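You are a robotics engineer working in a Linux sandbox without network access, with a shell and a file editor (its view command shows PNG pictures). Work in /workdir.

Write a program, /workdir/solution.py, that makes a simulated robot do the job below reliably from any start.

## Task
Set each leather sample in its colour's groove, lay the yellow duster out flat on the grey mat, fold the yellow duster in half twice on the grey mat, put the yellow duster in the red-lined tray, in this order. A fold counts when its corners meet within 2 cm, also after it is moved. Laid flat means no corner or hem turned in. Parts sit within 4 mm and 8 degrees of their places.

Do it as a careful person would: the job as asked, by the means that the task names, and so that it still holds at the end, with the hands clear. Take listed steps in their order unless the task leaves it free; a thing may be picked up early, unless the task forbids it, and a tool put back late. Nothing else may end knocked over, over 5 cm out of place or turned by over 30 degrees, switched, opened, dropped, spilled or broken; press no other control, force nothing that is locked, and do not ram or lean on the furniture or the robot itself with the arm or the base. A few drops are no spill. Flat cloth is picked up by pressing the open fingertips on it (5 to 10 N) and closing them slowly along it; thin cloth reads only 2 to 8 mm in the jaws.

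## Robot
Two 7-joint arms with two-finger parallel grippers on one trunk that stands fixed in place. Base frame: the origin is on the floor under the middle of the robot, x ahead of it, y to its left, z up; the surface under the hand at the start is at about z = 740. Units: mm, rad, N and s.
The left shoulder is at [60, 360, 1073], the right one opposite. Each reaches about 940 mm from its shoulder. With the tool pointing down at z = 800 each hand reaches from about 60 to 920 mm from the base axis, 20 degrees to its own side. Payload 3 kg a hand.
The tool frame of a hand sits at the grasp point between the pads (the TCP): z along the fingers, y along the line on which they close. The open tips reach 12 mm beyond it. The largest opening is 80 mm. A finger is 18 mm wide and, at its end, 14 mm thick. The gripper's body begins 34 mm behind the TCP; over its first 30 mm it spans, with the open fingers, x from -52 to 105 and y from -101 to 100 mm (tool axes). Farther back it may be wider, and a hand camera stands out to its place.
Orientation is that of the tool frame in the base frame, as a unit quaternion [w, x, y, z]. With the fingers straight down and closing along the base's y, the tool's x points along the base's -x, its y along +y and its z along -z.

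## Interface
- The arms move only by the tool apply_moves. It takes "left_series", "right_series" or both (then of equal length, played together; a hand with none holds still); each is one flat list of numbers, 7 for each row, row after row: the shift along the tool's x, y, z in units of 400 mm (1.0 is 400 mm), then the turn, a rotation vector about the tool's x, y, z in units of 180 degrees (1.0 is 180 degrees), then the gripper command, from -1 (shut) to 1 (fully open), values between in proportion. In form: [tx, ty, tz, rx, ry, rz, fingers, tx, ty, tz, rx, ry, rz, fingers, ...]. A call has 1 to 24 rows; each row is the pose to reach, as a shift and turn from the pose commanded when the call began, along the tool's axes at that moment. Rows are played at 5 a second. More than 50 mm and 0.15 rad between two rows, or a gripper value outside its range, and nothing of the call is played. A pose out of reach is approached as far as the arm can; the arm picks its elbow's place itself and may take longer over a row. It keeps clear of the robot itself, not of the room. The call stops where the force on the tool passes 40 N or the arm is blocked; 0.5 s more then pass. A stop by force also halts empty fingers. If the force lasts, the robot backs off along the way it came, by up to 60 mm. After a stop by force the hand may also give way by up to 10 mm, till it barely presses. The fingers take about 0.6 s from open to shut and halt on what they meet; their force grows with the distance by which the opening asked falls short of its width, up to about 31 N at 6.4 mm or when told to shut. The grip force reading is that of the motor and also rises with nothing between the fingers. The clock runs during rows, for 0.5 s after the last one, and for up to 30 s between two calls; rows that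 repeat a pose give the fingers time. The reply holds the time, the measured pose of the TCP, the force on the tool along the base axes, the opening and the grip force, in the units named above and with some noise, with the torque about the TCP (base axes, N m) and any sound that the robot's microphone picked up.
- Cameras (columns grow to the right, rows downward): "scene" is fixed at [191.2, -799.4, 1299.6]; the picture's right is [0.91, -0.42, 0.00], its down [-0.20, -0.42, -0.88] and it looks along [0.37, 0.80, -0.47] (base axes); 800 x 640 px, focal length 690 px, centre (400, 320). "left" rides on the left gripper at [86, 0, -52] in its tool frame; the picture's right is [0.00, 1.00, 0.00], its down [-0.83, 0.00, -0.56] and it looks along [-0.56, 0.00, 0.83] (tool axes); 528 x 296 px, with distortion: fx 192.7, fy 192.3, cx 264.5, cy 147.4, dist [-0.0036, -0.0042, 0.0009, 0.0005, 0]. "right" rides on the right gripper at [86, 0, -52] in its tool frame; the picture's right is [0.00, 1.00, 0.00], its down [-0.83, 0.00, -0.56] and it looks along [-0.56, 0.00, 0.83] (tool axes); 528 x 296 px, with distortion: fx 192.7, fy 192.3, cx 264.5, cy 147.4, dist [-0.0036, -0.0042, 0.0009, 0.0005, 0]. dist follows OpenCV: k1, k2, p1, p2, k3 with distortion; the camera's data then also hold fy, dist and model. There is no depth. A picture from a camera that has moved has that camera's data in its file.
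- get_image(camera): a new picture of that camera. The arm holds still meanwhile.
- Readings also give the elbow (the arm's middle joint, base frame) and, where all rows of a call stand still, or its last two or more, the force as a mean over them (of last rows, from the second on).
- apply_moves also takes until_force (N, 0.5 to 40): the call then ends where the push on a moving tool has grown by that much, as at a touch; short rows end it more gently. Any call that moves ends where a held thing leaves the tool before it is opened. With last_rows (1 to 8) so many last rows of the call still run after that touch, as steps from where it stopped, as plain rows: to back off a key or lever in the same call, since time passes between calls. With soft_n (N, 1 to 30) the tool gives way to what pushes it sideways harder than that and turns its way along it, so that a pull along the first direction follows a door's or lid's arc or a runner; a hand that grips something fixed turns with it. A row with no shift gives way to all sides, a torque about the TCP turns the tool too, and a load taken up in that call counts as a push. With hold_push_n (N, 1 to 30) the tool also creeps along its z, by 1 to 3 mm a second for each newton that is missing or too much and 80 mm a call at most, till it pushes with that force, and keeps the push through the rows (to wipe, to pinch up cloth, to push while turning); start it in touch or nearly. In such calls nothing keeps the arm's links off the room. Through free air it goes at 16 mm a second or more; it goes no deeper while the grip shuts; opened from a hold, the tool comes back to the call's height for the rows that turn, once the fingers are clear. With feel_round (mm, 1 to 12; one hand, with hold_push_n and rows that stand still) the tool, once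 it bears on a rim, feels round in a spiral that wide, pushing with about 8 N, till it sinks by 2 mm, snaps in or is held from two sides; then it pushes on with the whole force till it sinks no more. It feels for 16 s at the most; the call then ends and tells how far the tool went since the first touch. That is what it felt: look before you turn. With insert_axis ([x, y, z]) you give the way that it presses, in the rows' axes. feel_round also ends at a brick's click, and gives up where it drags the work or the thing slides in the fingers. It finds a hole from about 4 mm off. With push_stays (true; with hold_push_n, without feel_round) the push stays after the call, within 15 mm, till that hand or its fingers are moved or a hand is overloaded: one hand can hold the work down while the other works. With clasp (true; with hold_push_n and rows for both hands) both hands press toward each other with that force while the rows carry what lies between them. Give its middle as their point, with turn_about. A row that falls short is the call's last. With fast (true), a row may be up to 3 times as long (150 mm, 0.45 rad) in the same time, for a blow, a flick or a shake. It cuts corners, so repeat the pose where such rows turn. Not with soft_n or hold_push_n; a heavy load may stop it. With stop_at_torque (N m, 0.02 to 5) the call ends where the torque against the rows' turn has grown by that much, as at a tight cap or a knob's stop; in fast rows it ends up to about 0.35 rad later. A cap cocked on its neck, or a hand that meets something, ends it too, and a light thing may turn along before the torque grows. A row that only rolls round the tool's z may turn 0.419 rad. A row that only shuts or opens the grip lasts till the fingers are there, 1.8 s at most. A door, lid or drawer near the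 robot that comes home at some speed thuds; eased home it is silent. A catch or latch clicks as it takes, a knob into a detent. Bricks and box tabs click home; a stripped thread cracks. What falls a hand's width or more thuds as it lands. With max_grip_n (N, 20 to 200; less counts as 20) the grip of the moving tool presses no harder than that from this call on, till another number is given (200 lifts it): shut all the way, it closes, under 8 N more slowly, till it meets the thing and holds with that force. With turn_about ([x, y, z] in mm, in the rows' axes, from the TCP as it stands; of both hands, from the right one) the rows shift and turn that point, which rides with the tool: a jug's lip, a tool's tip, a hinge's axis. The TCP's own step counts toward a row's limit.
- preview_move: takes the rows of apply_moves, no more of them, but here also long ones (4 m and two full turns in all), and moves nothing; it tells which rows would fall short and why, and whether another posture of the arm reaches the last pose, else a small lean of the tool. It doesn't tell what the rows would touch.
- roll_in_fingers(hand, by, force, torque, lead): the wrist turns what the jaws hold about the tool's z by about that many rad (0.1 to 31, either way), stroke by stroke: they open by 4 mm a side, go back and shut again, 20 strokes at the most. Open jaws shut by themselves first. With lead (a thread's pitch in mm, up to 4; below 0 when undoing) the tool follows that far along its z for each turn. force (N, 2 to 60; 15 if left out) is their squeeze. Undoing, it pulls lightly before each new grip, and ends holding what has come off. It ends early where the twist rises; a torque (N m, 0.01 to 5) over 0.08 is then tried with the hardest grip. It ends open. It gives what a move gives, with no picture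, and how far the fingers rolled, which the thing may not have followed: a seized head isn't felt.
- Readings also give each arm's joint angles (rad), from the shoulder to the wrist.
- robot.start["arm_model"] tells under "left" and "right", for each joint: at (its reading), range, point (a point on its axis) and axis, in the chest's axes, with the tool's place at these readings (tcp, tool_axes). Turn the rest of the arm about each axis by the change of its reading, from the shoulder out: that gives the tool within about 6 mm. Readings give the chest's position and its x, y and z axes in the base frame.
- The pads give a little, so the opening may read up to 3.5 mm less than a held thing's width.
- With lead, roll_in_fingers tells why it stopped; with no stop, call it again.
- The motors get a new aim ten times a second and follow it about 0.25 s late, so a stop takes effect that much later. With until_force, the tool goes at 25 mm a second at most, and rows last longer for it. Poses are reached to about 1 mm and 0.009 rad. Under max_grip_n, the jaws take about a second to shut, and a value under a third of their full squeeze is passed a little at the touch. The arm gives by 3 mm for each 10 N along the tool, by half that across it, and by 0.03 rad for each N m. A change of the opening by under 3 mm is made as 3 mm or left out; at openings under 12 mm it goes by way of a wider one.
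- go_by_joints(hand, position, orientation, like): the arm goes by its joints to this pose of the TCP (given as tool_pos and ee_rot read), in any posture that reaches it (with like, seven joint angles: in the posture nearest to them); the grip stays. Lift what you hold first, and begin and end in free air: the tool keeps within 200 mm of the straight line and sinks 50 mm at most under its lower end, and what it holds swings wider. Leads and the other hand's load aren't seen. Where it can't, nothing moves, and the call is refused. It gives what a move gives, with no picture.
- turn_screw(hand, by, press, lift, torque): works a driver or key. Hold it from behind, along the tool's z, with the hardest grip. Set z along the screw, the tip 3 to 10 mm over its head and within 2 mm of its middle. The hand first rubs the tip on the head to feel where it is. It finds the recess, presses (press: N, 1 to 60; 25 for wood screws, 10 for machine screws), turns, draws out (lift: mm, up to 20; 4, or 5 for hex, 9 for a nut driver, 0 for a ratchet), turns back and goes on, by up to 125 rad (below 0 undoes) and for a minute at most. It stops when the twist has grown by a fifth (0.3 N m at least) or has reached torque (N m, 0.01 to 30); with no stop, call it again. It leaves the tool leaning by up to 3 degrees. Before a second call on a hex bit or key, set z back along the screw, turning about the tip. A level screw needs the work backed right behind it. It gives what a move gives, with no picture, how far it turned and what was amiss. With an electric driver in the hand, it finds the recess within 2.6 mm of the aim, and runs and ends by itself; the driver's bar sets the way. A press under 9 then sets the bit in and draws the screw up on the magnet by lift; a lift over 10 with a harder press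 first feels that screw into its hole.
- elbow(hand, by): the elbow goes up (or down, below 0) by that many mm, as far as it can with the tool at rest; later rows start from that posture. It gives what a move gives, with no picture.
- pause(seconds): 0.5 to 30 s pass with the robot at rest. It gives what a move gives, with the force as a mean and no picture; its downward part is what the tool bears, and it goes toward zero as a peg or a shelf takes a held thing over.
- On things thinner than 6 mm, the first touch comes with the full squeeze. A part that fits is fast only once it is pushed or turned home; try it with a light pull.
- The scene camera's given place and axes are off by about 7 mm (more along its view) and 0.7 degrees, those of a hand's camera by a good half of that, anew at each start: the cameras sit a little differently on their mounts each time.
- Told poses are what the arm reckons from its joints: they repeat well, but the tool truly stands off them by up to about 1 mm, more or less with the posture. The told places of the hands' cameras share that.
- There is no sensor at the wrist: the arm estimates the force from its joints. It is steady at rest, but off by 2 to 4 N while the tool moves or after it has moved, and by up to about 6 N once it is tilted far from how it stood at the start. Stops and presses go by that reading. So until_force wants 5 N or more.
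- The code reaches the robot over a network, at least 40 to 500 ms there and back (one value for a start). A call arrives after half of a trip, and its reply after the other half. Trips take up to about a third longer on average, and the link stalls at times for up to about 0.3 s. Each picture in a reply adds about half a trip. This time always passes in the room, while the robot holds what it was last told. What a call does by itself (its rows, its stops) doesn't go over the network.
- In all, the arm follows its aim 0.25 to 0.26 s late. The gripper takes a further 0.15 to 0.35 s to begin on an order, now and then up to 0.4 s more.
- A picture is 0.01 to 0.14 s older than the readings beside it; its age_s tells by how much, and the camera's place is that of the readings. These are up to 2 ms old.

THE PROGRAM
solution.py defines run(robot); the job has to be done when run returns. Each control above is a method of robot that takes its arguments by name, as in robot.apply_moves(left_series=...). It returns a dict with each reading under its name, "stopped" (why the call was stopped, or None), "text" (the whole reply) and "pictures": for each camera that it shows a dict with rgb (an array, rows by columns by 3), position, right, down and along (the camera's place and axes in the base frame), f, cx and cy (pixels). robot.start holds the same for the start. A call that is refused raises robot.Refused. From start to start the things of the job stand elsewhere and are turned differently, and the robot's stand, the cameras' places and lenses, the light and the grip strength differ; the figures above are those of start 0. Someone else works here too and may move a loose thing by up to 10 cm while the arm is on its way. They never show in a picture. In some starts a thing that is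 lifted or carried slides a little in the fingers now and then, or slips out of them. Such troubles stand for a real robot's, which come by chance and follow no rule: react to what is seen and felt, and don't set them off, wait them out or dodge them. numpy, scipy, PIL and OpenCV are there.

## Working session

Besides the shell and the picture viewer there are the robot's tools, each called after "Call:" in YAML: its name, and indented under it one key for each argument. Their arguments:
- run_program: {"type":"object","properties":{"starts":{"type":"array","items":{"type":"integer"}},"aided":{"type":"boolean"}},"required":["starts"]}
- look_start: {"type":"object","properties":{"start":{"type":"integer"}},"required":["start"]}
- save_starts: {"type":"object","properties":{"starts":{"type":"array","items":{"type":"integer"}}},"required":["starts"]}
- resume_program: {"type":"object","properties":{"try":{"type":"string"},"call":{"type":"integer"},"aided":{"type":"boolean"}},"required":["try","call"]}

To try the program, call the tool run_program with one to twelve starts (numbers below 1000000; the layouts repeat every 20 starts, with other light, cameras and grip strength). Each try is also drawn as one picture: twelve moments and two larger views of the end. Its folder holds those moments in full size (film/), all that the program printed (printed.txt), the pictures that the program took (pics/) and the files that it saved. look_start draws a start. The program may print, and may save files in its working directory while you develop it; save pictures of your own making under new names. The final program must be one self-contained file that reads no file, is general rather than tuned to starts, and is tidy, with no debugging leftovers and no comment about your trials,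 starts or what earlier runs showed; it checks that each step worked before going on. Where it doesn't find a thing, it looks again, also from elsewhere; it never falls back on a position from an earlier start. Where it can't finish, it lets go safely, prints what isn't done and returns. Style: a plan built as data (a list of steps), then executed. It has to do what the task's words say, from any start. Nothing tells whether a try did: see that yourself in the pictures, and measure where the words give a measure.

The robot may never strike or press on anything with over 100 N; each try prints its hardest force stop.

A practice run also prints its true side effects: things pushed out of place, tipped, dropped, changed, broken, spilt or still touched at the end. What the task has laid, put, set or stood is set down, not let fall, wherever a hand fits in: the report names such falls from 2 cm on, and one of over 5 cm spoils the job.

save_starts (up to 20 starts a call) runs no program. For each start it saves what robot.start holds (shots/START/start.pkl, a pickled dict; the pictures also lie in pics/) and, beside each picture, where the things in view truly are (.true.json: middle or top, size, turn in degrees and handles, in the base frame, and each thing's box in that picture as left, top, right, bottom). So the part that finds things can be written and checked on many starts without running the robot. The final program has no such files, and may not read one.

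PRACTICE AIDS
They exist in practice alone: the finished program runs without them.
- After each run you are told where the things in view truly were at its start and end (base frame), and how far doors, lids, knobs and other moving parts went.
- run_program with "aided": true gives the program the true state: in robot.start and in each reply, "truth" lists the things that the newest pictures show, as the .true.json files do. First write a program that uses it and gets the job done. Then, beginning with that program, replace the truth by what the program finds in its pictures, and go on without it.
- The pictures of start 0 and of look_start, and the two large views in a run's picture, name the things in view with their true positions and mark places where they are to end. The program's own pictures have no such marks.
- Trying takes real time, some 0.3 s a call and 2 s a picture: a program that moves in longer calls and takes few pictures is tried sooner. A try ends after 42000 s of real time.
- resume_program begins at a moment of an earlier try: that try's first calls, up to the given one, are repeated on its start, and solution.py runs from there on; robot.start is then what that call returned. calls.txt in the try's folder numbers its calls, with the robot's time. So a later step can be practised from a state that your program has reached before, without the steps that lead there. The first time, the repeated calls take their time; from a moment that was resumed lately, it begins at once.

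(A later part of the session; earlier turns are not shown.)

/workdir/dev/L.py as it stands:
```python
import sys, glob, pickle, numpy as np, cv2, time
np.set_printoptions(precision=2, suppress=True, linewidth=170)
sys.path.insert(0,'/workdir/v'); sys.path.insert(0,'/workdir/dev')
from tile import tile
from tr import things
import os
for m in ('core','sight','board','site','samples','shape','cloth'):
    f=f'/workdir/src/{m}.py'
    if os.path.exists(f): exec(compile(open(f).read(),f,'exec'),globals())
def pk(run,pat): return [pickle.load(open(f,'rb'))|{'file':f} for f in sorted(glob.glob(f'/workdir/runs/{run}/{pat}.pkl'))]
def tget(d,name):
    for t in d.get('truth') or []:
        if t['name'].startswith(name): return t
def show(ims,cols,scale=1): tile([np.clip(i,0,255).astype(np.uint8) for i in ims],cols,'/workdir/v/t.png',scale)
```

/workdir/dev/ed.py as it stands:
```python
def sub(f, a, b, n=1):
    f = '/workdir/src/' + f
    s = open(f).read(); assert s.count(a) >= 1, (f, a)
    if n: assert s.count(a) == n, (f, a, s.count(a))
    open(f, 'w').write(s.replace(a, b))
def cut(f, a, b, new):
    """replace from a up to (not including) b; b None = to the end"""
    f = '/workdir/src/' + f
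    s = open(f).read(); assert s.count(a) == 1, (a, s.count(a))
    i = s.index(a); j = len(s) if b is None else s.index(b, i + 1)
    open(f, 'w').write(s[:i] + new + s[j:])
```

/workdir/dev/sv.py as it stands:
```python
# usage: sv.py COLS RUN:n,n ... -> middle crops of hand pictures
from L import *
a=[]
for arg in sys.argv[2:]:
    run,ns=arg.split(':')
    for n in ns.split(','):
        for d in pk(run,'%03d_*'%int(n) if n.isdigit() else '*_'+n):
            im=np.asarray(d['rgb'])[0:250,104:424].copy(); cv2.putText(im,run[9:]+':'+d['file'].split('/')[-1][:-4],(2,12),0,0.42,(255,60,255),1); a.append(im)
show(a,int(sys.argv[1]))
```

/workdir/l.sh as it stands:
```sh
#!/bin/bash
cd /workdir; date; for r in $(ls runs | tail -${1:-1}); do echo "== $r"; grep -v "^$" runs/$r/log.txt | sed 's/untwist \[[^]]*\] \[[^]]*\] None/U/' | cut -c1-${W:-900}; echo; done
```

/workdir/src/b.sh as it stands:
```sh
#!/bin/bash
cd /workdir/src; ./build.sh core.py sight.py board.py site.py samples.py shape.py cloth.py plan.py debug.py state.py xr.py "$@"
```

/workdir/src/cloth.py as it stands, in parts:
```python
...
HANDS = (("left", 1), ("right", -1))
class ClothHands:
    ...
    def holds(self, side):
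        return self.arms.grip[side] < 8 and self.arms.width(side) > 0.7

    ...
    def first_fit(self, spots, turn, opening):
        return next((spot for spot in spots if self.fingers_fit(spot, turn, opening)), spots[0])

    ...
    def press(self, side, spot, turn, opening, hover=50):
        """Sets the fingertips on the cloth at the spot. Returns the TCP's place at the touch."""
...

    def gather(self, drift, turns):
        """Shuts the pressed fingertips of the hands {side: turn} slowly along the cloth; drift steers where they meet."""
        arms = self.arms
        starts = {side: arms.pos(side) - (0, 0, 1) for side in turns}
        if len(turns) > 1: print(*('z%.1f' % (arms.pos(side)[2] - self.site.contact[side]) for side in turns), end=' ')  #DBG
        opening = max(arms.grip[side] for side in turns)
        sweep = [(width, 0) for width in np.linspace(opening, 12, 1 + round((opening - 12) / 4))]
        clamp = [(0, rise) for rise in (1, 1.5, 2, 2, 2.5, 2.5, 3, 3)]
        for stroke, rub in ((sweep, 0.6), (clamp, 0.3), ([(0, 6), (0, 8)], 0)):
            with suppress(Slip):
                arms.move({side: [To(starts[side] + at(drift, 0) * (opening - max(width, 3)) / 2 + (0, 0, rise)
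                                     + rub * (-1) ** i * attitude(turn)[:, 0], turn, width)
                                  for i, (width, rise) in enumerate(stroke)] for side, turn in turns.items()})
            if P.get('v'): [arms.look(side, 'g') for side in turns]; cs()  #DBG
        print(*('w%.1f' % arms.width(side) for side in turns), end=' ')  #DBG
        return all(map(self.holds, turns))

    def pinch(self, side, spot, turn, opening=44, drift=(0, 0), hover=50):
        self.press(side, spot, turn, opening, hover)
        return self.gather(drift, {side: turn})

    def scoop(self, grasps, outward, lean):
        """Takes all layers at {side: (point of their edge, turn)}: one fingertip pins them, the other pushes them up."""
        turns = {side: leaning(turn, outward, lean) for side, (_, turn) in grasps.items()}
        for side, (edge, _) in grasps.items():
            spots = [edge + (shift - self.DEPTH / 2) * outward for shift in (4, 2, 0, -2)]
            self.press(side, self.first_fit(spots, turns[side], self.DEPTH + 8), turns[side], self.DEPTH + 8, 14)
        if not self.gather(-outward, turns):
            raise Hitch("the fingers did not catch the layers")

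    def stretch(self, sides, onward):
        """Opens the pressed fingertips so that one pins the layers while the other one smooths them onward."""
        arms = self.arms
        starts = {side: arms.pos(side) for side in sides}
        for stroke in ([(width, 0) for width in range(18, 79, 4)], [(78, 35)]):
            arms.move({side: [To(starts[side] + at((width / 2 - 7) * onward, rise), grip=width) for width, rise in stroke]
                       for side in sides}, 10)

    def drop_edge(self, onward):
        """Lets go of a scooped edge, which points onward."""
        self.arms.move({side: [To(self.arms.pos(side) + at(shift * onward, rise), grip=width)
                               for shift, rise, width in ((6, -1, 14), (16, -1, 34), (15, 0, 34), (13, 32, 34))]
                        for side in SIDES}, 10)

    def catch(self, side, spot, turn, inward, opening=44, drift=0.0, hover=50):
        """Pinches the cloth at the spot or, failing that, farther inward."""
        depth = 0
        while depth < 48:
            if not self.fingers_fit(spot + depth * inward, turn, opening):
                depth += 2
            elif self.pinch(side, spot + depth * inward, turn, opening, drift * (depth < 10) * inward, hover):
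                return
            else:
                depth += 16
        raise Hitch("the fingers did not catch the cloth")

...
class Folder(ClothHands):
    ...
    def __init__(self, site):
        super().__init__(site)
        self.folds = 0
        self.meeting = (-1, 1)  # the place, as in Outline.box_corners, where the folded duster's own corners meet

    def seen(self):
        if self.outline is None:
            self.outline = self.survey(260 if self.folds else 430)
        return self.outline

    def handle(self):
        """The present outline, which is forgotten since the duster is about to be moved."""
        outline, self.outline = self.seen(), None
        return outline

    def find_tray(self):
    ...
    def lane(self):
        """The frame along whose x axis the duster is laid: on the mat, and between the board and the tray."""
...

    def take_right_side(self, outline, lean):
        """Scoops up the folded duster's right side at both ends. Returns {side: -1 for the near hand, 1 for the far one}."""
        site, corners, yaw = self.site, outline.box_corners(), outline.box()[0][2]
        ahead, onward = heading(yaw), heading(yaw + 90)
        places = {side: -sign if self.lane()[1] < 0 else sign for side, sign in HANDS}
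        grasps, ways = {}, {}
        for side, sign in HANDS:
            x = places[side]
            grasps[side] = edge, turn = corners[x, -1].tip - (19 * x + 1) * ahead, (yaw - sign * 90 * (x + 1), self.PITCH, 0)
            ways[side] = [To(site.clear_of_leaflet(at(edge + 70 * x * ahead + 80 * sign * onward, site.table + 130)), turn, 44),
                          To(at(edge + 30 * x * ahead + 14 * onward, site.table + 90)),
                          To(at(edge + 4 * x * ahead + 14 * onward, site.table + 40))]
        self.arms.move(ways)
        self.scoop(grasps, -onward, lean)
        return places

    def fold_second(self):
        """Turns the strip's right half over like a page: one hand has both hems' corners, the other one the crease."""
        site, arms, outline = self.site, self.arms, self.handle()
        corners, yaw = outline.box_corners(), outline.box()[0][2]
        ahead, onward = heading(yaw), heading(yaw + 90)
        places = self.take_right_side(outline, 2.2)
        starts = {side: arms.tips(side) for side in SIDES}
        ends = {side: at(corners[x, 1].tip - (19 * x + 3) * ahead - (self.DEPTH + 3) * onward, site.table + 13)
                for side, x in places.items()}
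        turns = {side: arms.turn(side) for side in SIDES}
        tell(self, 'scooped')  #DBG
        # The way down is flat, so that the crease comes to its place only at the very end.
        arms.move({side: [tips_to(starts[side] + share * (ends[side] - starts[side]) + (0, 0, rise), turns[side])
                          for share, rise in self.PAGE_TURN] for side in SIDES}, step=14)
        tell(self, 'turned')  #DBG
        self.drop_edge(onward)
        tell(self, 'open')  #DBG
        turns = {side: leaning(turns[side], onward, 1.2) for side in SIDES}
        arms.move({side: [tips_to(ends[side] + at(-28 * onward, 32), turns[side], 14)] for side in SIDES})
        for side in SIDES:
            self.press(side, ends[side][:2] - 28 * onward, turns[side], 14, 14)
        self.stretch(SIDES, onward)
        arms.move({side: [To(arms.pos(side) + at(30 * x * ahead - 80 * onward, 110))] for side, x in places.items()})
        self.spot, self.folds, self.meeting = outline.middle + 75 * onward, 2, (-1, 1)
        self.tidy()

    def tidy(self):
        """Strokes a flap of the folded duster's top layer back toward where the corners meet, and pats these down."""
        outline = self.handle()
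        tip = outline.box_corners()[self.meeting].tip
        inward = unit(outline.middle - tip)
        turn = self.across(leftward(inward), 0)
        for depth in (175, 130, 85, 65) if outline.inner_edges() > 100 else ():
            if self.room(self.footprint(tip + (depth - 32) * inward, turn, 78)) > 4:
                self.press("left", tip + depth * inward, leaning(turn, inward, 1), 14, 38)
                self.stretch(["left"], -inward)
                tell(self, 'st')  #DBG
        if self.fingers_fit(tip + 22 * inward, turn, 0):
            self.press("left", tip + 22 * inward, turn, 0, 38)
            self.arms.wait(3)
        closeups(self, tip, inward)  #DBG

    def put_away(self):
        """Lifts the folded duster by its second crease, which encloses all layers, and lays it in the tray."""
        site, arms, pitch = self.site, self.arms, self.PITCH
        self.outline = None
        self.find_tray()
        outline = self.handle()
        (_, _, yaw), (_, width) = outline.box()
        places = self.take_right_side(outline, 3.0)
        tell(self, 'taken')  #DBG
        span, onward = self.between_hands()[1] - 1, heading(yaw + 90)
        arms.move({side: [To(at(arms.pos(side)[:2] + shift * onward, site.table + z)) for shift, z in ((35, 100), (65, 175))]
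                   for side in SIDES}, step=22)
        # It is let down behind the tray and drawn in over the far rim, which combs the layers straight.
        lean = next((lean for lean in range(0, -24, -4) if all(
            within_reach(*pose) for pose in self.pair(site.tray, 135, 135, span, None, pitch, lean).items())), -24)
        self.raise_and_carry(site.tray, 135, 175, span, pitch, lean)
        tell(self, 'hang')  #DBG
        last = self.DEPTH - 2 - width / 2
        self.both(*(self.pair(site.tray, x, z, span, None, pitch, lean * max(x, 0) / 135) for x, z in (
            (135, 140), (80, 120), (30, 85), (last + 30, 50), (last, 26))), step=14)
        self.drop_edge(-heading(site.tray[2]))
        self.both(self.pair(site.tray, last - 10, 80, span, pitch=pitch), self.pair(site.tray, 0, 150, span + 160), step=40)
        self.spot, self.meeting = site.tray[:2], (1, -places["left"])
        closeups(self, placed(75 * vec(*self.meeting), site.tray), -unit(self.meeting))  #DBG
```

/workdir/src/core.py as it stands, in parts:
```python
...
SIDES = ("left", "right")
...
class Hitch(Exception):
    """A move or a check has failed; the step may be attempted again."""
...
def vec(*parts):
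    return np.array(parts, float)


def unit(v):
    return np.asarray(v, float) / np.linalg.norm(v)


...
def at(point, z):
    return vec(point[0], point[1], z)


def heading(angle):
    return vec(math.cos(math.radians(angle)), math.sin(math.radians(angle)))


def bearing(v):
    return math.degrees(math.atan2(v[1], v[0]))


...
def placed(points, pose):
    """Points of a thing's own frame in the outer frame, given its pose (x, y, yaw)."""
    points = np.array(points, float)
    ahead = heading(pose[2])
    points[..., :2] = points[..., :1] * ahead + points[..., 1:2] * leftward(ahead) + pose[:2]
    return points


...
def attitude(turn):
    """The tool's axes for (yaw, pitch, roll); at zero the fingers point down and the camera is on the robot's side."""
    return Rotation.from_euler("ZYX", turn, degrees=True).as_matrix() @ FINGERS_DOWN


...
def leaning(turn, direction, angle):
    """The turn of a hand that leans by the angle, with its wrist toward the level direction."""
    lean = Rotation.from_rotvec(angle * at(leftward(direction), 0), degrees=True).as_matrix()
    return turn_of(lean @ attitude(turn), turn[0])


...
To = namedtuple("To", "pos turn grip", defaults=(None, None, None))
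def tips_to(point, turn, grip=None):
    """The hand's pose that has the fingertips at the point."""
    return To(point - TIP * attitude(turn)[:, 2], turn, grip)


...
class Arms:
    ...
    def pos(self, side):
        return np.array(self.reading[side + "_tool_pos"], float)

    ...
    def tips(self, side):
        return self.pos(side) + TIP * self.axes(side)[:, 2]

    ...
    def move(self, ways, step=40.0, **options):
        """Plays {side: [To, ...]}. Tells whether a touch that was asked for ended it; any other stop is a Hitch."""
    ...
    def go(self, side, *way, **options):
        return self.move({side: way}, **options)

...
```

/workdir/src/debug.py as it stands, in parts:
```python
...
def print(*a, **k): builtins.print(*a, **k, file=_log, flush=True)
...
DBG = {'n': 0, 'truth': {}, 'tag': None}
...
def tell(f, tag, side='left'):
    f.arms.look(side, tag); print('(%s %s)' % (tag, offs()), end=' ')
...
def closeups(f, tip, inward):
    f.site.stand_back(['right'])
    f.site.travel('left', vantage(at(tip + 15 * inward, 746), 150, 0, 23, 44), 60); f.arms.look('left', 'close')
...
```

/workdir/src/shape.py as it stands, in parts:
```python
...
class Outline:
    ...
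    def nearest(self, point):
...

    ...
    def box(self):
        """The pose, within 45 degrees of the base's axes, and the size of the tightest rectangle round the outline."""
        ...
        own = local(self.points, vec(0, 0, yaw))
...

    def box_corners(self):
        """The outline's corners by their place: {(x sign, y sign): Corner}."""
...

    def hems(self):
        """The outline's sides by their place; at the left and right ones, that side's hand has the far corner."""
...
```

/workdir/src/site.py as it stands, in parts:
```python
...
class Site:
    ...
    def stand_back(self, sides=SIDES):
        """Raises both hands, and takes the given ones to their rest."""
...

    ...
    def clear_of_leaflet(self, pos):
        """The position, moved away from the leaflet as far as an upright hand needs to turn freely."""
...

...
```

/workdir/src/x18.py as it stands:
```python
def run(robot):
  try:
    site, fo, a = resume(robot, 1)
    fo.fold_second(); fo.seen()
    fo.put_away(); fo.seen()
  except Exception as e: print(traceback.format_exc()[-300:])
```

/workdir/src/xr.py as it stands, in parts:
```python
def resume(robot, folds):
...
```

View /workdir/v/t.png

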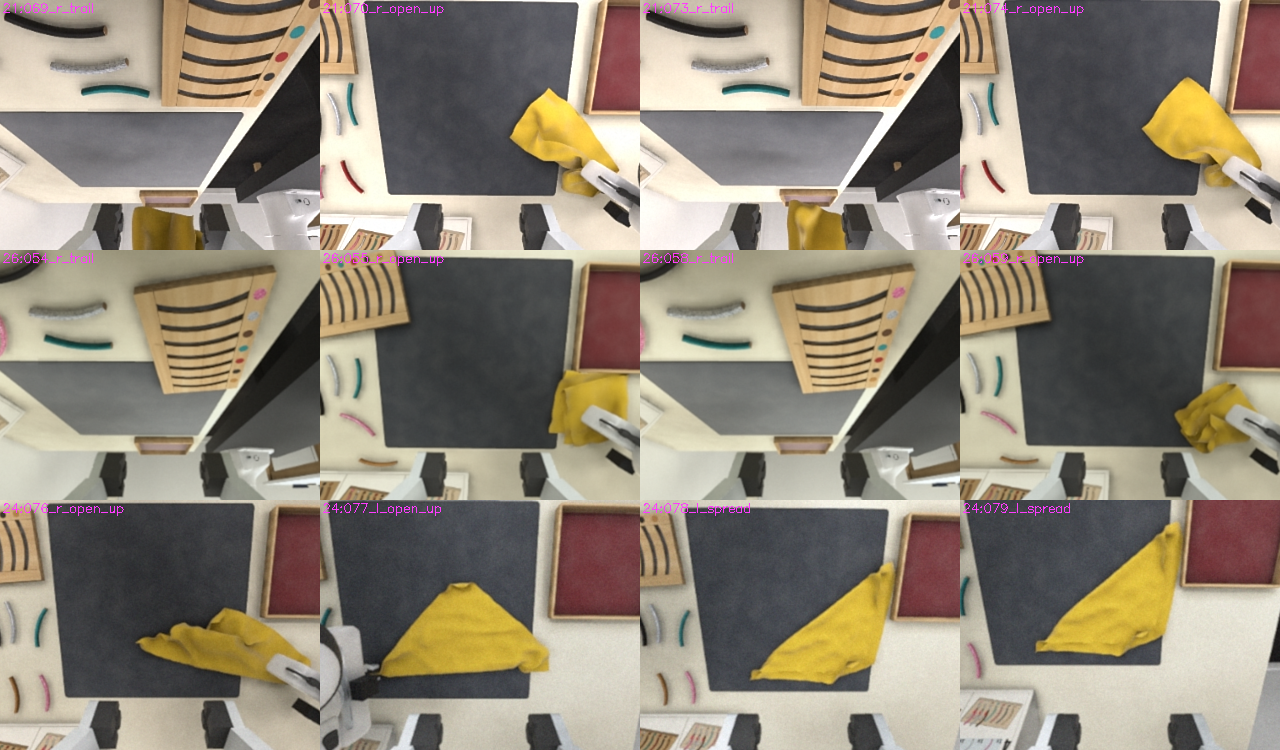

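```bash
cd /workdir/src && cp cloth.py cloth_v5.bak && grep -h -o "SHORT.*" ../runs/105_start2[68]/log.txt | sed -E 's/array//g; s/out of reach, approached as far as the arm can//; s/ +/ /g' | sed -n '5,6p;8,9p' | cut -c1-260; PYTHONPATH=../dev python3 - <<'E'
from ed import *
cut('cloth.py','    def gather(self','    def pinch(self','''    def gather(self, turns, drift, lean=0.0):
        """Shuts the pressed fingertips of the hands {side: turn} slowly along the cloth; drift steers where they meet.

        Meanwhile the hands lean farther by that much, on to the fingertip that travels.
        """
        arms = self.arms
        starts = {side: arms.pos(side) - (0, 0, 1) for side in turns}
        opening = max(arms.grip[side] for side in turns)
        sweep = [(width, 0) for width in np.linspace(opening, 12, 1 + round((opening - 12) / 4))]
        clamp = [(0, rise) for rise in (1, 1.5, 2, 2, 2.5, 2.5, 3, 3)]

        def pose(side, width, rise, rub):
            shut = opening - max(width, 3)
            return To(starts[side] + at(drift * shut / 2, rise) + rub * attitude(turns[side])[:, 0],
                      leaning(turns[side], -drift, lean * min(shut / (opening - 12), 1)), width)

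        for stroke, rub in ((sweep, 0.6), (clamp, 0.3), ([(0, 6), (0, 8)], 0)):
            with suppress(Slip):
                arms.move({side: [pose(side, *row, rub * (-1) ** i) for i, row in enumerate(stroke)] for side in turns})
        print(*('w%.1f' % arms.width(side) for side in turns), end=' ')  #DBG
        return all(map(self.holds, turns))

''')
sub('cloth.py','return self.gather(drift, {side: turn})','return self.gather({side: turn}, drift)')
sub('cloth.py','def pinch(self, side, spot, turn, opening=44, drift=(0, 0), hover=50):','def pinch(self, side, spot, turn, opening, drift, hover):')
sub('cloth.py','if not self.gather(-outward, turns):','if not self.gather(turns, -outward, 3.0):')
cut('cloth.py','    def drop_edge(self','    def catch(self','''    def drop_edge(self, sides, onward):
        """Lets go of a scooped edge, which points onward."""
        self.arms.move({side: [To(self.arms.pos(side) + at(shift * onward, rise), grip=width)
                               for shift, rise, width in ((6, -1, 14), (16, -1, 34), (15, 0, 34), (13, 32, 34))]
                        for side in sides}, 10)

''')
cut('cloth.py','    def take_right_side(self','    def tidy(self','''    def fold_second(self):
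        """Turns the strip's left half over like a page: one hand has both hems' corners, the other one the crease."""
        site, arms, outline = self.site, self.arms, self.handle()
        corners, yaw = outline.box_corners(), outline.box()[0][2]
        ahead, onward = heading(yaw), heading(yaw - 90)
        places = {side: -sign if self.lane()[1] < 0 else sign for side, sign in HANDS}
        grasps, ways = {}, {}
        for side, sign in HANDS:
            x = places[side]
            edge, turn = corners[x, 1].tip - (20 * x - 1) * ahead, (yaw - sign * 90 * (x + 1), -13 * (x + 1), 0)
            grasps[side] = edge, turn
            ways[side] = [To(site.clear_of_leaflet(at(edge + 70 * x * ahead - 80 * sign * onward, site.table + 130)), turn, 44),
                          To(at(edge + 30 * x * ahead + 14 * onward, site.table + 90)),
                          To(at(edge + 4 * x * ahead + 14 * onward, site.table + 45))]
        arms.move(ways)
        self.scoop(grasps, -onward, 2.2)
        starts = {side: arms.tips(side) for side in SIDES}
        ends = {side: at(corners[x, -1].tip - (20 * x + 1) * ahead - (self.DEPTH + 3) * onward, site.table + 13)
                for side, x in places.items()}
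        turns = {side: grasps[side][1] for side in SIDES}
        tell(self, 'scooped')  #DBG
        # The way down is flat, so that the crease comes to its place only at the very end.
        arms.move({side: [tips_to(starts[side] + share * (ends[side] - starts[side]) + (0, 0, rise), turns[side])
                          for share, rise in self.PAGE_TURN] for side in SIDES}, step=14)
        tell(self, 'turned')  #DBG
        self.drop_edge(SIDES, onward)
        tell(self, 'open')  #DBG
        turns = {side: leaning(turns[side], onward, -1.0) for side in SIDES}
        arms.move({side: [tips_to(ends[side] + at(-28 * onward, 32), turns[side], 14)] for side in SIDES})
        for side in SIDES:
            self.press(side, ends[side][:2] - 28 * onward, turns[side], 14, 14)
        self.stretch(SIDES, onward)
        arms.move({side: [To(arms.pos(side) + at(30 * x * ahead - 80 * onward, 110))] for side, x in places.items()})
        self.spot, self.folds = outline.middle + 75 * onward, 2
        self.tidy()

''')
sub('cloth.py','self.meeting = (-1, 1)  #','self.meeting = (-1, -1)  #')
cut('cloth.py','    def put_away(self',None,'''    def put_away(self):
        """Draws the folded duster over the tray's rim by its second crease, which encloses all layers."""
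        site, arms = self.site, self.arms
        self.outline = None
        self.find_tray()
        outline = self.handle()
        crease = outline.hems()["left"]
        self.scoop({"left": (outline.nearest(crease.middle), (bearing(crease.along), 0, 0))}, crease.outward, 3.0)
        tell(self, 'taken')  #DBG
        last = outline.box()[1][1] / 2 - self.DEPTH + 2
        for y, z in ((-200, 35), (-150, 80), (-60, 80), (last - 30, 45), (last, 26)):
            arms.go("left", To(at(placed(vec(0, y), site.tray), site.table + z), (site.tray[2], 0, 0)), step=12)
            tell(self, 'hang')  #DBG
        self.drop_edge(["left"], heading(site.tray[2] + 90))
        self.spot = site.tray[:2]
        closeups(self, placed(75 * vec(*self.meeting), site.tray), -unit(self.meeting))  #DBG
''')
E
./b.sh x18.py
```

```text
SHORT [('right', ([ 599., -192., 830., 180., 0., 0., 44.]), ([ 542., -281., 880.]), [-0.339, 0.178, 0.485, 2.436, -0.157, 0.557, -1.95]), ('left', ([ 303., -190., 830., -0., 0., 0., 44.]), ([ 367., -143., 911.]), [0.794, 0.367, 0.216, 2.009, 0.035, 0.843, 0.97
SHORT [('right', ([ 599., -192., 830., 180., 0., 0., 44.]), ([ 524., -306., 894.]), [-0.867, 0.126, 0.96, 2.508, -0.188, 0.564, -1.705]), ('left', ([ 304., -190., 830., -0., 0., 0., 44.]), ([ 387., -131., 933.]), [0.524, 0.37, 0.456, 1.977, -0.033, 0.92, 0.979
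SHORT [('right', ([491., 177., 766., -0., 0., 0., 44.]), ([485., 180., 812.]), [0.756, 0.771, 0.171, 1.63, -0.173, 0.752, 1.011])] right hand : row 1 (row 1: the arm would meet the other arm; short by 12.0 mm and 0.0 rad) right joints allow a turn about the to
SHORT [('right', ([492., 179., 766., -1., 0., 0., 44.]), ([479., 190., 826.]), [-1.384, -1.244, 1.974, 1.536, 1.204, 1.201, 0.414])] right hand : row 1 (row 1: the arm would meet the other arm; short by 30.0 mm and 0.035 rad) right joints allow a turn about th
built
```

Call:
resume_program:
  try: "099_start16"
  call: 178
  aided: true

```text
start 16: the program ran to its end; ended at 401 s after 9 calls; force stops 0; side effects: none; picture: runs/107_start16/film.png
truly, at the start (base frame, mm): grooved sample board middle [436.0, -349.0, 746.0], turned -99.0 degrees; tan leather sample middle [782.0, -367.0, 745.0], turned -7.0 degrees; black leather sample middle [678.0, -360.0, 745.0], turned -97.0 degrees; red leather sample middle [718.0, -431.0, 745.0], turned -154.0 degrees; teal leather sample middle [615.0, -268.0, 745.0], turned 87.0 degrees; brown studded leather sample middle [595.0, -431.0, 745.0], turned -63.0 degrees; silver glitter leather sample middle [573.0, -329.0, 745.0], turned -112.0 degrees; pink glitter leather sample middle [768.0, -253.0, 745.0], turned -67.0 degrees; yellow duster middle [737.0, 269.0, 755.0], its own corners [[837.0, 312.0, 741.0], [833.0, 228.0, 741.0], [636.0, 282.0, 742.0], [750.0, 336.0, 748.0]], 26% lying open; grey mat top [567.0, -40.0, 742.0], turned 90.0 degrees; cloth tray top [476.0, 278.0, 744.0], turned -97.0 degrees; red-lined tray middle [476.0, 278.0, 752.0], turned -97.0 degrees
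truly, at the end (base frame, mm): grooved sample board middle [436.0, -349.0, 746.0], turned -99.0 degrees; tan leather sample middle [782.0, -367.0, 745.0], turned -7.0 degrees; black leather sample middle [678.0, -360.0, 745.0], turned -97.0 degrees; red leather sample middle [718.0, -431.0, 745.0], turned -154.0 degrees; teal leather sample middle [615.0, -268.0, 745.0], turned 87.0 degrees; brown studded leather sample middle [595.0, -431.0, 745.0], turned -63.0 degrees; silver glitter leather sample middle [573.0, -329.0, 745.0], turned -112.0 degrees; pink glitter leather sample middle [768.0, -253.0, 745.0], turned -67.0 degrees; yellow duster middle [519.0, -32.0, 744.0], its own corners [[454.0, -184.0, 744.0], [452.0, -177.0, 743.0], [452.0, 121.0, 743.0], [451.0, 111.0, 751.0]], 51% lying open; grey mat top [567.0, -40.0, 742.0], turned 90.0 degrees; cloth tray top [476.0, 278.0, 744.0], turned -97.0 degrees; red-lined tray middle [476.0, 278.0, 752.0], turned -97.0 degrees
```

```bash
cd /workdir && W=1500 ./l.sh 1 | sed 's/(scooped[^)]*)//; s/(turned[^)]*)//'; cd dev; python3 sv.py 4 107_start16:scooped,tidy,taken,hang,close,run
```

```text
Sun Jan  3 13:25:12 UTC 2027
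== 107_start16
[2 0.49 150x303 r0 d6 f2,4,2,1 T2 -1,-10,8 T1 2,-7,1] SHORT [('left', array([467., 106., 785.,   1.,   0.,   0.,  44.]), array([458., 106., 800.]), [0.431, 0.337, 0.117, 2.478, -0.119, 0.328, 0.66])] left hand out of reach, approached as far as the arm can: row 15 (row 15: the arm would meet the other arm; short by 18.0 mm and 0.0 rad) left joints allow a turn about the tool's z of: [5.061, -2.269
STOP 401.1 ['fold_second:1872', 'run:2111', '<module>:75', '_run_code:88'] an arm can't follow the way
^^
  File "solution.py", line 1872, in fold_second
    arms.move(ways)
    ~~~~~~~~~^^^^^^
  File "solution.py", line 2016, in move
    r = _move(self, ways, *a, **k)
  File "solution.py", line 304, in move
    raise Hitch("an arm can't follow the way")
<run_path>.Hitch: an arm can't follow the way
Traceback (most recent call last):
  File "/workdir/dev/sv.py", line 9, in <module>
    show(a,int(sys.argv[1]))
    ~~~~^^^^^^^^^^^^^^^^^^^^
  File "/workdir/dev/L.py", line 14, in show
    def show(ims,cols,scale=1): tile([np.clip(i,0,255).astype(np.uint8) for i in ims],cols,'/workdir/v/t.png',scale)
                                ~~~~^^^^^^^^^^^^^^^^^^^^^^^^^^^^^^^^^^^^^^^^^^^^^^^^^^^^^^^^^^^^^^^^^^^^^^^^^^^^^^^^
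  File "/workdir/v/tile.py", line 4, in tile
    h=max(i.shape[0] for i in ims); w=max(i.shape[1] for i in ims)
ValueError: max() iterable argument is empty
```

View /workdir/v/t.png

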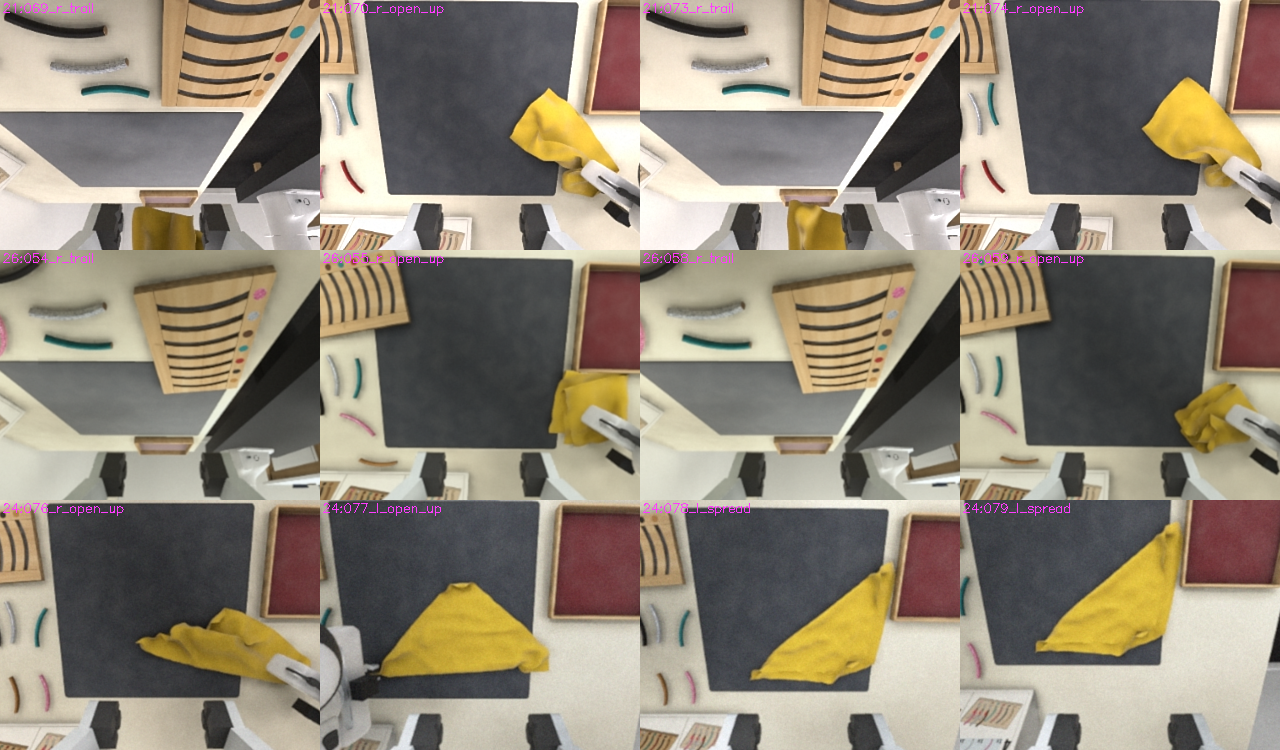

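```bash
cd /workdir/src && PYTHONPATH=../dev python3 - <<'E'
from ed import *
cut('cloth.py','    def gather(self','    def stretch(self','''    def pinch(self, side, spot, turn, opening, drift, hover, lean=0.0):
        """Presses the fingertips on the cloth and shuts them slowly along it; drift steers where they meet.

        Meanwhile the hand leans farther by that much, on to the fingertip that travels.
        """
        arms, start = self.arms, self.press(side, spot, turn, opening, hover) - (0, 0, 1)
        sweep = [(width, 0) for width in np.linspace(opening, 12, 1 + round((opening - 12) / 4))]
        clamp = [(0, rise) for rise in (1, 1.5, 2, 2, 2.5, 2.5, 3, 3)]

        def pose(width, rise, rub):
            shut = opening - max(width, 3)
            return To(start + at(drift * shut / 2, rise) + rub * attitude(turn)[:, 0],
                      leaning(turn, -drift, lean * min(shut / (opening - 12), 1)), width)

        for stroke, rub in ((sweep, 0.6), (clamp, 0.3), ([(0, 6), (0, 8)], 0)):
            with suppress(Slip):
                arms.go(side, *(pose(*row, rub * (-1) ** i) for i, row in enumerate(stroke)))
        print('w%.1f' % arms.width(side), end=' ')  #DBG
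        return self.holds(side)

    def scoop(self, side, edge, turn, outward, lean):
        """Takes all layers at a point of their edge: one fingertip pins them, and the other one pushes them up."""
        turn, opening = leaning(turn, outward, lean), self.DEPTH + 8
        spot = self.first_fit([edge + (shift - self.DEPTH / 2) * outward for shift in (4, 2, 0, -2)], turn, opening)
        if not self.pinch(side, spot, turn, opening, -outward, 30, 3.0):
            raise Hitch("the fingers did not catch the layers")

''')
cut('cloth.py','        grasps, ways = {}, {}\n','        starts = {side: arms.tips(side) for side in SIDES}\n','''        near, far = sorted(SIDES, key=places.get)
        edges = {side: corners[x, 1].tip - (20 * x - 1) * ahead for side, x in places.items()}
        turns = {side: (yaw - sign * 90 * (places[side] + 1), self.PITCH, 0) for side, sign in HANDS}
        site.stand_back([far])
        self.scoop(near, edges[near], (yaw, 0, 0), -onward, 2.2)
        arms.go(near, tips_to(arms.tips(near), turns[near]))
        beside = site.clear_of_leaflet(at(edges[far] + 70 * ahead - 80 * places["left"] * onward, site.table + 130))
        arms.go(far, To(beside, turns[far], 44), To(at(edges[far] + 30 * ahead + 14 * onward, site.table + 90)),
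                To(at(edges[far] + 4 * ahead + 14 * onward, site.table + 45)))
        self.scoop(far, edges[far], turns[far], -onward, 2.2)
''')
sub('cloth.py',"        turns = {side: grasps[side][1] for side in SIDES}\n","")
sub('cloth.py',"leaning(turns[side], onward, -1.0)","leaning(turns[side], -onward, 1)")
E
./b.sh x18.py; rm ../v/t.png
```

```text
built
```

Call:
resume_program:
  try: "099_start16"
  call: 178
  aided: true

```text
start 16: the program ran to its end; ended at 484 s after 60 calls; force stops 0; side effects: none; picture: runs/108_start16/film.png
truly, at the start (base frame, mm): grooved sample board middle [436.0, -349.0, 746.0], turned -99.0 degrees; tan leather sample middle [782.0, -367.0, 745.0], turned -7.0 degrees; black leather sample middle [678.0, -360.0, 745.0], turned -97.0 degrees; red leather sample middle [718.0, -431.0, 745.0], turned -154.0 degrees; teal leather sample middle [615.0, -268.0, 745.0], turned 87.0 degrees; brown studded leather sample middle [595.0, -431.0, 745.0], turned -63.0 degrees; silver glitter leather sample middle [573.0, -329.0, 745.0], turned -112.0 degrees; pink glitter leather sample middle [768.0, -253.0, 745.0], turned -67.0 degrees; yellow duster middle [737.0, 269.0, 755.0], its own corners [[837.0, 312.0, 741.0], [833.0, 228.0, 741.0], [636.0, 282.0, 742.0], [750.0, 336.0, 748.0]], 26% lying open; grey mat top [567.0, -40.0, 742.0], turned 90.0 degrees; cloth tray top [476.0, 278.0, 744.0], turned -97.0 degrees; red-lined tray middle [476.0, 278.0, 752.0], turned -97.0 degrees
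truly, at the end (base frame, mm): grooved sample board middle [436.0, -349.0, 746.0], turned -99.0 degrees; tan leather sample middle [782.0, -367.0, 745.0], turned -7.0 degrees; black leather sample middle [678.0, -360.0, 745.0], turned -97.0 degrees; red leather sample middle [718.0, -431.0, 745.0], turned -154.0 degrees; teal leather sample middle [615.0, -268.0, 745.0], turned 87.0 degrees; brown studded leather sample middle [595.0, -431.0, 745.0], turned -63.0 degrees; silver glitter leather sample middle [573.0, -329.0, 745.0], turned -112.0 degrees; pink glitter leather sample middle [768.0, -253.0, 745.0], turned -67.0 degrees; yellow duster middle [518.0, -103.0, 745.0], its own corners [[454.0, -183.0, 743.0], [452.0, -177.0, 743.0], [449.0, -158.0, 752.0], [448.0, -165.0, 745.0]], 27% lying open; grey mat top [567.0, -40.0, 742.0], turned 90.0 degrees; cloth tray top [476.0, 278.0, 744.0], turned -97.0 degrees; folded teal t-shirt middle [523.0, -602.0, 771.0], turned -89.0 degrees; folded teal t-shirt middle [526.0, -598.0, 750.0], turned -91.0 degrees; sample leaflet middle [929.0, -250.0, 873.0], turned -91.0 degrees; pink tin middle [507.0, -805.0, 755.0], turned -90.0 degrees; red-lined tray middle [476.0, 278.0, 752.0], turned -97.0 degrees
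```

```bash
cd /workdir && W=1500 ./l.sh 1 | sed 's/(scooped[^)]*)//; s/(turned[^)]*)//'; cd dev; python3 sv.py 4 108_start16:scooped,tidy,taken,hang,close,run 2>&1 | tail -1
```

```text
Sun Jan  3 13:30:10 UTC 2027
== 108_start16
[2 0.49 150x304 r0 d6 f1,4,3,1 T2 -1,-10,8 T1 2,-7,1] w2.4 w7.0   (open T2 -4,-10,-9 T1 1,-28,-12 B1 0,-22,-12 max 30) [6 0.25 154x154 r86 d3 f2,2,4,3 T2 -1,-7,-7 T1 5,-25,-9 B1 3,-19,-9 max 27] [9 0.25 153x154 r71 d3 f1,1,4,3 T2 -1,-7,-7 T1 5,-25,-9 B1 3,-19,-9 max 27] [12 0.25 154x154 r79 d3 f1,2,4,3 T2 -1,-7,-7 T1 5,-25,-9 B1 3,-19,-9 max 27] ({"left": (outline.nearest(crease.middle), (bearing(crease.along), 0, 0))}, crease.outward, 3.0)
    ~~~~~~~~~~^^^^^^^^^^^^^^^^^^^^^^^^^^^^^^^^^^^^^^^^^^^^^^^^^^^^^^^^^^^^^^^^^^^^^^^^^^^^^^^^^^^^^^^^^^^^^^^^
TypeError: ClothHands.scoop() missing 2 required positional arguments: 'outward' and 'lean'
```

View /workdir/v/t.png

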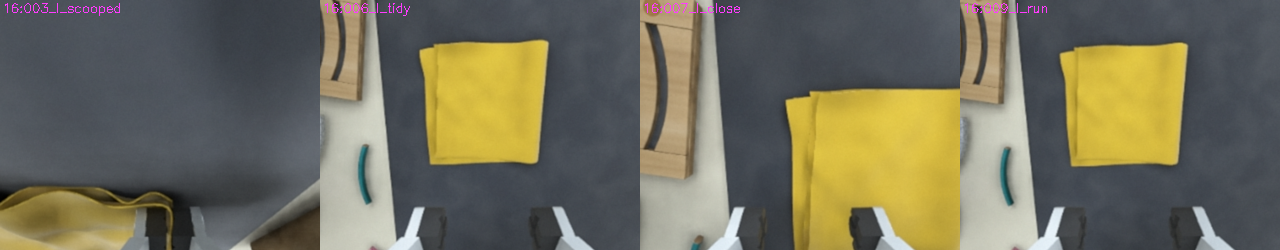

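```bash
cd /workdir/src && PYTHONPATH=../dev python3 - <<'E'
from ed import *
sub('cloth.py','self.scoop({"left": (outline.nearest(crease.middle), (bearing(crease.along), 0, 0))}, crease.outward, 3.0)','self.scoop("left", outline.nearest(crease.middle), (bearing(crease.along), 0, 0), crease.outward, 3.0)')
sub('cloth.py','(self.DEPTH + 3) * onward','(self.DEPTH - 4) * onward')
E
./b.sh x18.py; rm ../v/t.png
```

```text
built
```

Call:
resume_program:
  try: "099_start16"
  call: 178
  aided: true

```text
start 16: the program ran to its end; ended at 520 s after 88 calls; force stops 0; side effects: none; picture: runs/109_start16/film.png
truly, at the start (base frame, mm): grooved sample board middle [436.0, -349.0, 746.0], turned -99.0 degrees; tan leather sample middle [782.0, -367.0, 745.0], turned -7.0 degrees; black leather sample middle [678.0, -360.0, 745.0], turned -97.0 degrees; red leather sample middle [718.0, -431.0, 745.0], turned -154.0 degrees; teal leather sample middle [615.0, -268.0, 745.0], turned 87.0 degrees; brown studded leather sample middle [595.0, -431.0, 745.0], turned -63.0 degrees; silver glitter leather sample middle [573.0, -329.0, 745.0], turned -112.0 degrees; pink glitter leather sample middle [768.0, -253.0, 745.0], turned -67.0 degrees; yellow duster middle [737.0, 269.0, 755.0], its own corners [[837.0, 312.0, 741.0], [833.0, 228.0, 741.0], [636.0, 282.0, 742.0], [750.0, 336.0, 748.0]], 26% lying open; grey mat top [567.0, -40.0, 742.0], turned 90.0 degrees; cloth tray top [476.0, 278.0, 744.0], turned -97.0 degrees; red-lined tray middle [476.0, 278.0, 752.0], turned -97.0 degrees
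truly, at the end (base frame, mm): grooved sample board middle [436.0, -349.0, 746.0], turned -99.0 degrees; tan leather sample middle [782.0, -367.0, 745.0], turned -7.0 degrees; black leather sample middle [678.0, -360.0, 745.0], turned -97.0 degrees; red leather sample middle [718.0, -431.0, 745.0], turned -154.0 degrees; teal leather sample middle [615.0, -268.0, 745.0], turned 87.0 degrees; brown studded leather sample middle [595.0, -431.0, 745.0], turned -63.0 degrees; silver glitter leather sample middle [573.0, -329.0, 745.0], turned -112.0 degrees; pink glitter leather sample middle [768.0, -253.0, 745.0], turned -67.0 degrees; yellow duster middle [482.0, 271.0, 747.0], its own corners [[409.0, 191.0, 746.0], [409.0, 194.0, 745.0], [414.0, 223.0, 753.0], [415.0, 212.0, 748.0]], 27% lying open; grey mat top [567.0, -40.0, 742.0], turned 90.0 degrees; cloth tray top [476.0, 278.0, 744.0], turned -97.0 degrees; red-lined tray middle [476.0, 278.0, 752.0], turned -97.0 degrees; folded teal t-shirt middle [523.0, -602.0, 771.0], turned -89.0 degrees; folded teal t-shirt middle [526.0, -598.0, 750.0], turned -91.0 degrees; pink tin middle [507.0, -805.0, 755.0], turned -90.0 degrees; blue-lined tray middle [732.0, -605.0, 750.0], turned -90.0 degrees
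```

```bash
cd /workdir && W=1500 ./l.sh 1 | sed 's/(scooped[^)]*)//; s/(turned[^)]*)//'; cd dev; python3 sv.py 4 109_start16:tidy,taken,hang,close,run 2>&1 | tail -1
```

```text
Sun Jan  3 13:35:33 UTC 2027
== 109_start16
[2 0.49 150x304 r0 d5 f1,3,3,1 T2 -1,-10,8 T1 2,-7,1] w2.0 w7.8   (open T2 -4,-9,-8 T1 3,-24,-11 B1 0,-15,-11 max 27) [6 0.25 153x154 r0 d4 f2,3,6,2 T2 -4,-4,-6 T1 4,-18,-8 B1 1,-9,-9 max 20] [9 0.25 152x154 r0 d4 f1,2,6,3 T2 -4,-4,-6 T1 4,-18,-8 B1 1,-9,-9 max 20] [12 0.25 152x154 r0 d4 f2,2,6,3 T2 -4,-4,-6 T1 4,-18,-8 B1 1,-9,-9 max 20] w5.2 (taken T2 0,-11,-5 T1 4,-30,-8 B1 1,-21,-9 max 31) (hang T2 3,-10,-5 T1 -1,-32,-7 B1 -2,-28,-8 max 33) (hang T2 2,-9,-4 T1 -4,-30,-6 B1 -6,-26,-7 max 31) (hang T2 3,-9,-4 T1 -4,-30,-6 B1 -5,-25,-7 max 31) (hang T2 1,-6,1 T1 -4,-16,15 B1 -4,-15,11 max 22) (hang T2 2,-9,-2 T1 -4,-29,2 B1 -4,-28,-7 max 29) U [21 0.27 157x163 r227 d4 f2,2,2,2 T2 1,-11,-5 T1 -5,-32,-7 B1 -5,-29,-8 max 33] 
```

View /workdir/v/t.png

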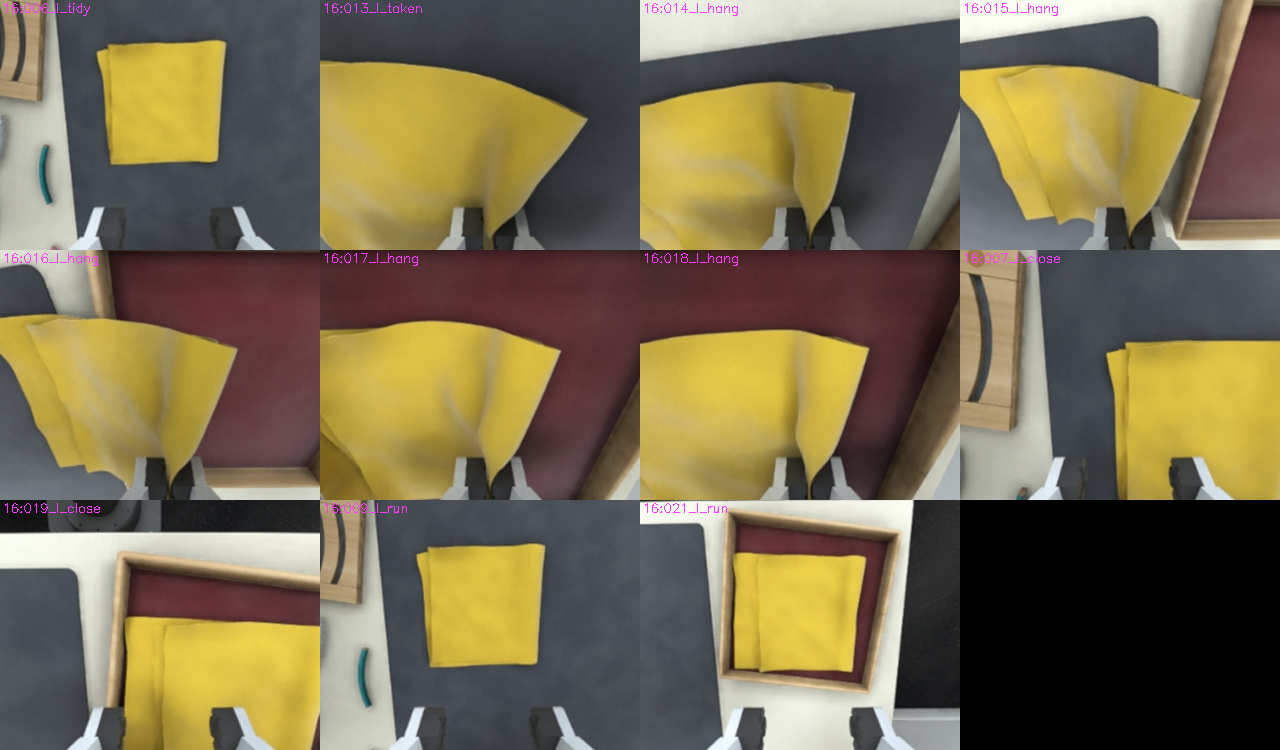

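```bash
cd /workdir/src && cat > x24.py <<'E'
def run(robot):
  try:
    site, fo, a = resume(robot, 1)
    fo.fold_second()
    for depth, lean, ramp, rise in ((14, 3, 2, 20), (20, 3, 0, 20), (12, 2, 0, 20), (26, 1.5, 0, 20), (16, 5, 3, 20)):
        outline = fo.handle(); crease = outline.hems()['left']; out = crease.outward; w0 = depth + 6
        turn = (bearing(crease.along), 0, 0)
        print('\n', (depth, lean, ramp), end=' ')
        fo.pinch('left', outline.nearest(crease.middle) + (3 - depth / 2) * out, leaning(turn, out, lean), w0, -out, 30, ramp)
        tell(fo, 'taken'); p = a.pos('left')
        with suppress(Slip): a.go('left', To(p + at(25 * out, 45), turn), To(p + at(40 * out, 0)), step=10)
        p = a.pos('left'); print('w%.1f' % a.width('left'), end=' ')
        a.go('left', *[To(p + at(w / 2 * out, z), grip=w) for w, z in ((14, 2), (28, 2), (28, 3), (28, 40))], step=10)
        fo.spot = fo.spot + 35 * out
    fo.seen()
  except Exception as e: print(traceback.format_exc()[-300:])
E
./b.sh x24.py; rm ../v/t.png
```

```text
built
```

Call:
resume_program:
  try: "099_start16"
  call: 178
  aided: true

```text
start 16: the program ran to its end; ended at 562 s after 112 calls; force stops 0; side effects: none; picture: runs/110_start16/film.png
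truly, at the start (base frame, mm): grooved sample board middle [436.0, -349.0, 746.0], turned -99.0 degrees; tan leather sample middle [782.0, -367.0, 745.0], turned -7.0 degrees; black leather sample middle [678.0, -360.0, 745.0], turned -97.0 degrees; red leather sample middle [718.0, -431.0, 745.0], turned -154.0 degrees; teal leather sample middle [615.0, -268.0, 745.0], turned 87.0 degrees; brown studded leather sample middle [595.0, -431.0, 745.0], turned -63.0 degrees; silver glitter leather sample middle [573.0, -329.0, 745.0], turned -112.0 degrees; pink glitter leather sample middle [768.0, -253.0, 745.0], turned -67.0 degrees; yellow duster middle [737.0, 269.0, 755.0], its own corners [[837.0, 312.0, 741.0], [833.0, 228.0, 741.0], [636.0, 282.0, 742.0], [750.0, 336.0, 748.0]], 26% lying open; grey mat top [567.0, -40.0, 742.0], turned 90.0 degrees; cloth tray top [476.0, 278.0, 744.0], turned -97.0 degrees; red-lined tray middle [476.0, 278.0, 752.0], turned -97.0 degrees
truly, at the end (base frame, mm): grooved sample board middle [436.0, -349.0, 746.0], turned -99.0 degrees; tan leather sample middle [782.0, -367.0, 745.0], turned -7.0 degrees; black leather sample middle [678.0, -360.0, 745.0], turned -97.0 degrees; red leather sample middle [718.0, -431.0, 745.0], turned -154.0 degrees; teal leather sample middle [615.0, -268.0, 745.0], turned 87.0 degrees; brown studded leather sample middle [595.0, -431.0, 745.0], turned -63.0 degrees; silver glitter leather sample middle [573.0, -329.0, 745.0], turned -112.0 degrees; pink glitter leather sample middle [768.0, -253.0, 745.0], turned -67.0 degrees; yellow duster middle [519.0, -55.0, 747.0], its own corners [[457.0, -139.0, 743.0], [453.0, -129.0, 743.0], [422.0, -54.0, 743.0], [452.0, -128.0, 746.0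]], 29% lying open; grey mat top [567.0, -40.0, 742.0], turned 90.0 degrees; cloth tray top [476.0, 278.0, 744.0], turned -97.0 degrees; folded teal t-shirt middle [523.0, -602.0, 771.0], turned -89.0 degrees; folded teal t-shirt middle [526.0, -598.0, 750.0], turned -91.0 degrees; red-lined tray middle [476.0, 278.0, 752.0], turned -97.0 degrees; sample leaflet middle [929.0, -250.0, 873.0], turned -91.0 degrees; pink tin middle [507.0, -805.0, 755.0], turned -90.0 degrees
```

```bash
cd /workdir && W=1500 ./l.sh 1 | sed 's/(scooped[^)]*)//; s/(turned[^)]*)//'; cd dev; python3 sv.py 4 110_start16:taken,run 2>&1 | tail -1
```

```text
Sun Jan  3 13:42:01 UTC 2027
== 110_start16
[2 0.49 149x304 r0 d6 f2,4,2,2 T2 -1,-10,8 T1 2,-7,1] w2.0 w2.6   (open T2 -6,-7,-9 T1 3,-20,-11 B1 0,-12,-11 max 23) [6 0.25 154x153 r0 d5 f2,2,6,6 T2 -3,-5,-7 T1 6,-18,-8 B1 3,-10,-9 max 21] [9 0.25 154x153 r0 d4 f2,2,7,6 T2 -3,-5,-7 T1 6,-18,-8 B1 3,-10,-9 max 21] 
 (14, 3, 2) w0.0 (taken T2 -3,-5,-7 T1 6,-18,-8 B1 3,-10,-9 max 21) w0.0 [11 0.25 154x152 r0 d5 f2,3,6,7 T2 -3,-5,-7 T1 6,-18,-8 B1 3,-10,-9 max 21] 
 (20, 3, 0) w0.0 (taken T2 -2,-5,-7 T1 7,-17,-8 B1 4,-9,-9 max 20) w0.0 [13 0.25 154x152 r0 d5 f2,3,6,8 T2 -2,-5,-7 T1 7,-17,-8 B1 4,-9,-9 max 20] 
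 (12, 2, 0) w0.0 (taken T2 -2,-5,-7 T1 7,-17,-8 B1 4,-9,-9 max 20) w0.0 [15 0.25 154x153 r0 d6 f2,2,7,9 T2 -2,-5,-7 T1 7,-17,-8 B1 4,-9,-9 max 20] 
 (26, 1.5, 0) w1.4 (taken T2 5,-19,-10 T1 14,-30,-12 B1 11,-22,-12 max 35) w1.4 [17 0.27 173x180 r864 d31 f2,8,4,3 T2 26,-81,3 T1 34,-92,1 B1 31,-84,0 max 98] 
 (16, 5, 3) w2.0 (taken T2 31,-77,2 T1 38,-87,0 B1 34,-78,0 max 95) w2.0 [19 0.29 176x184 r623 d34 f5,9,2,3 T2 30,-74,3 T1 35,-85,0 B1 31,-75,0 max 92] 
```

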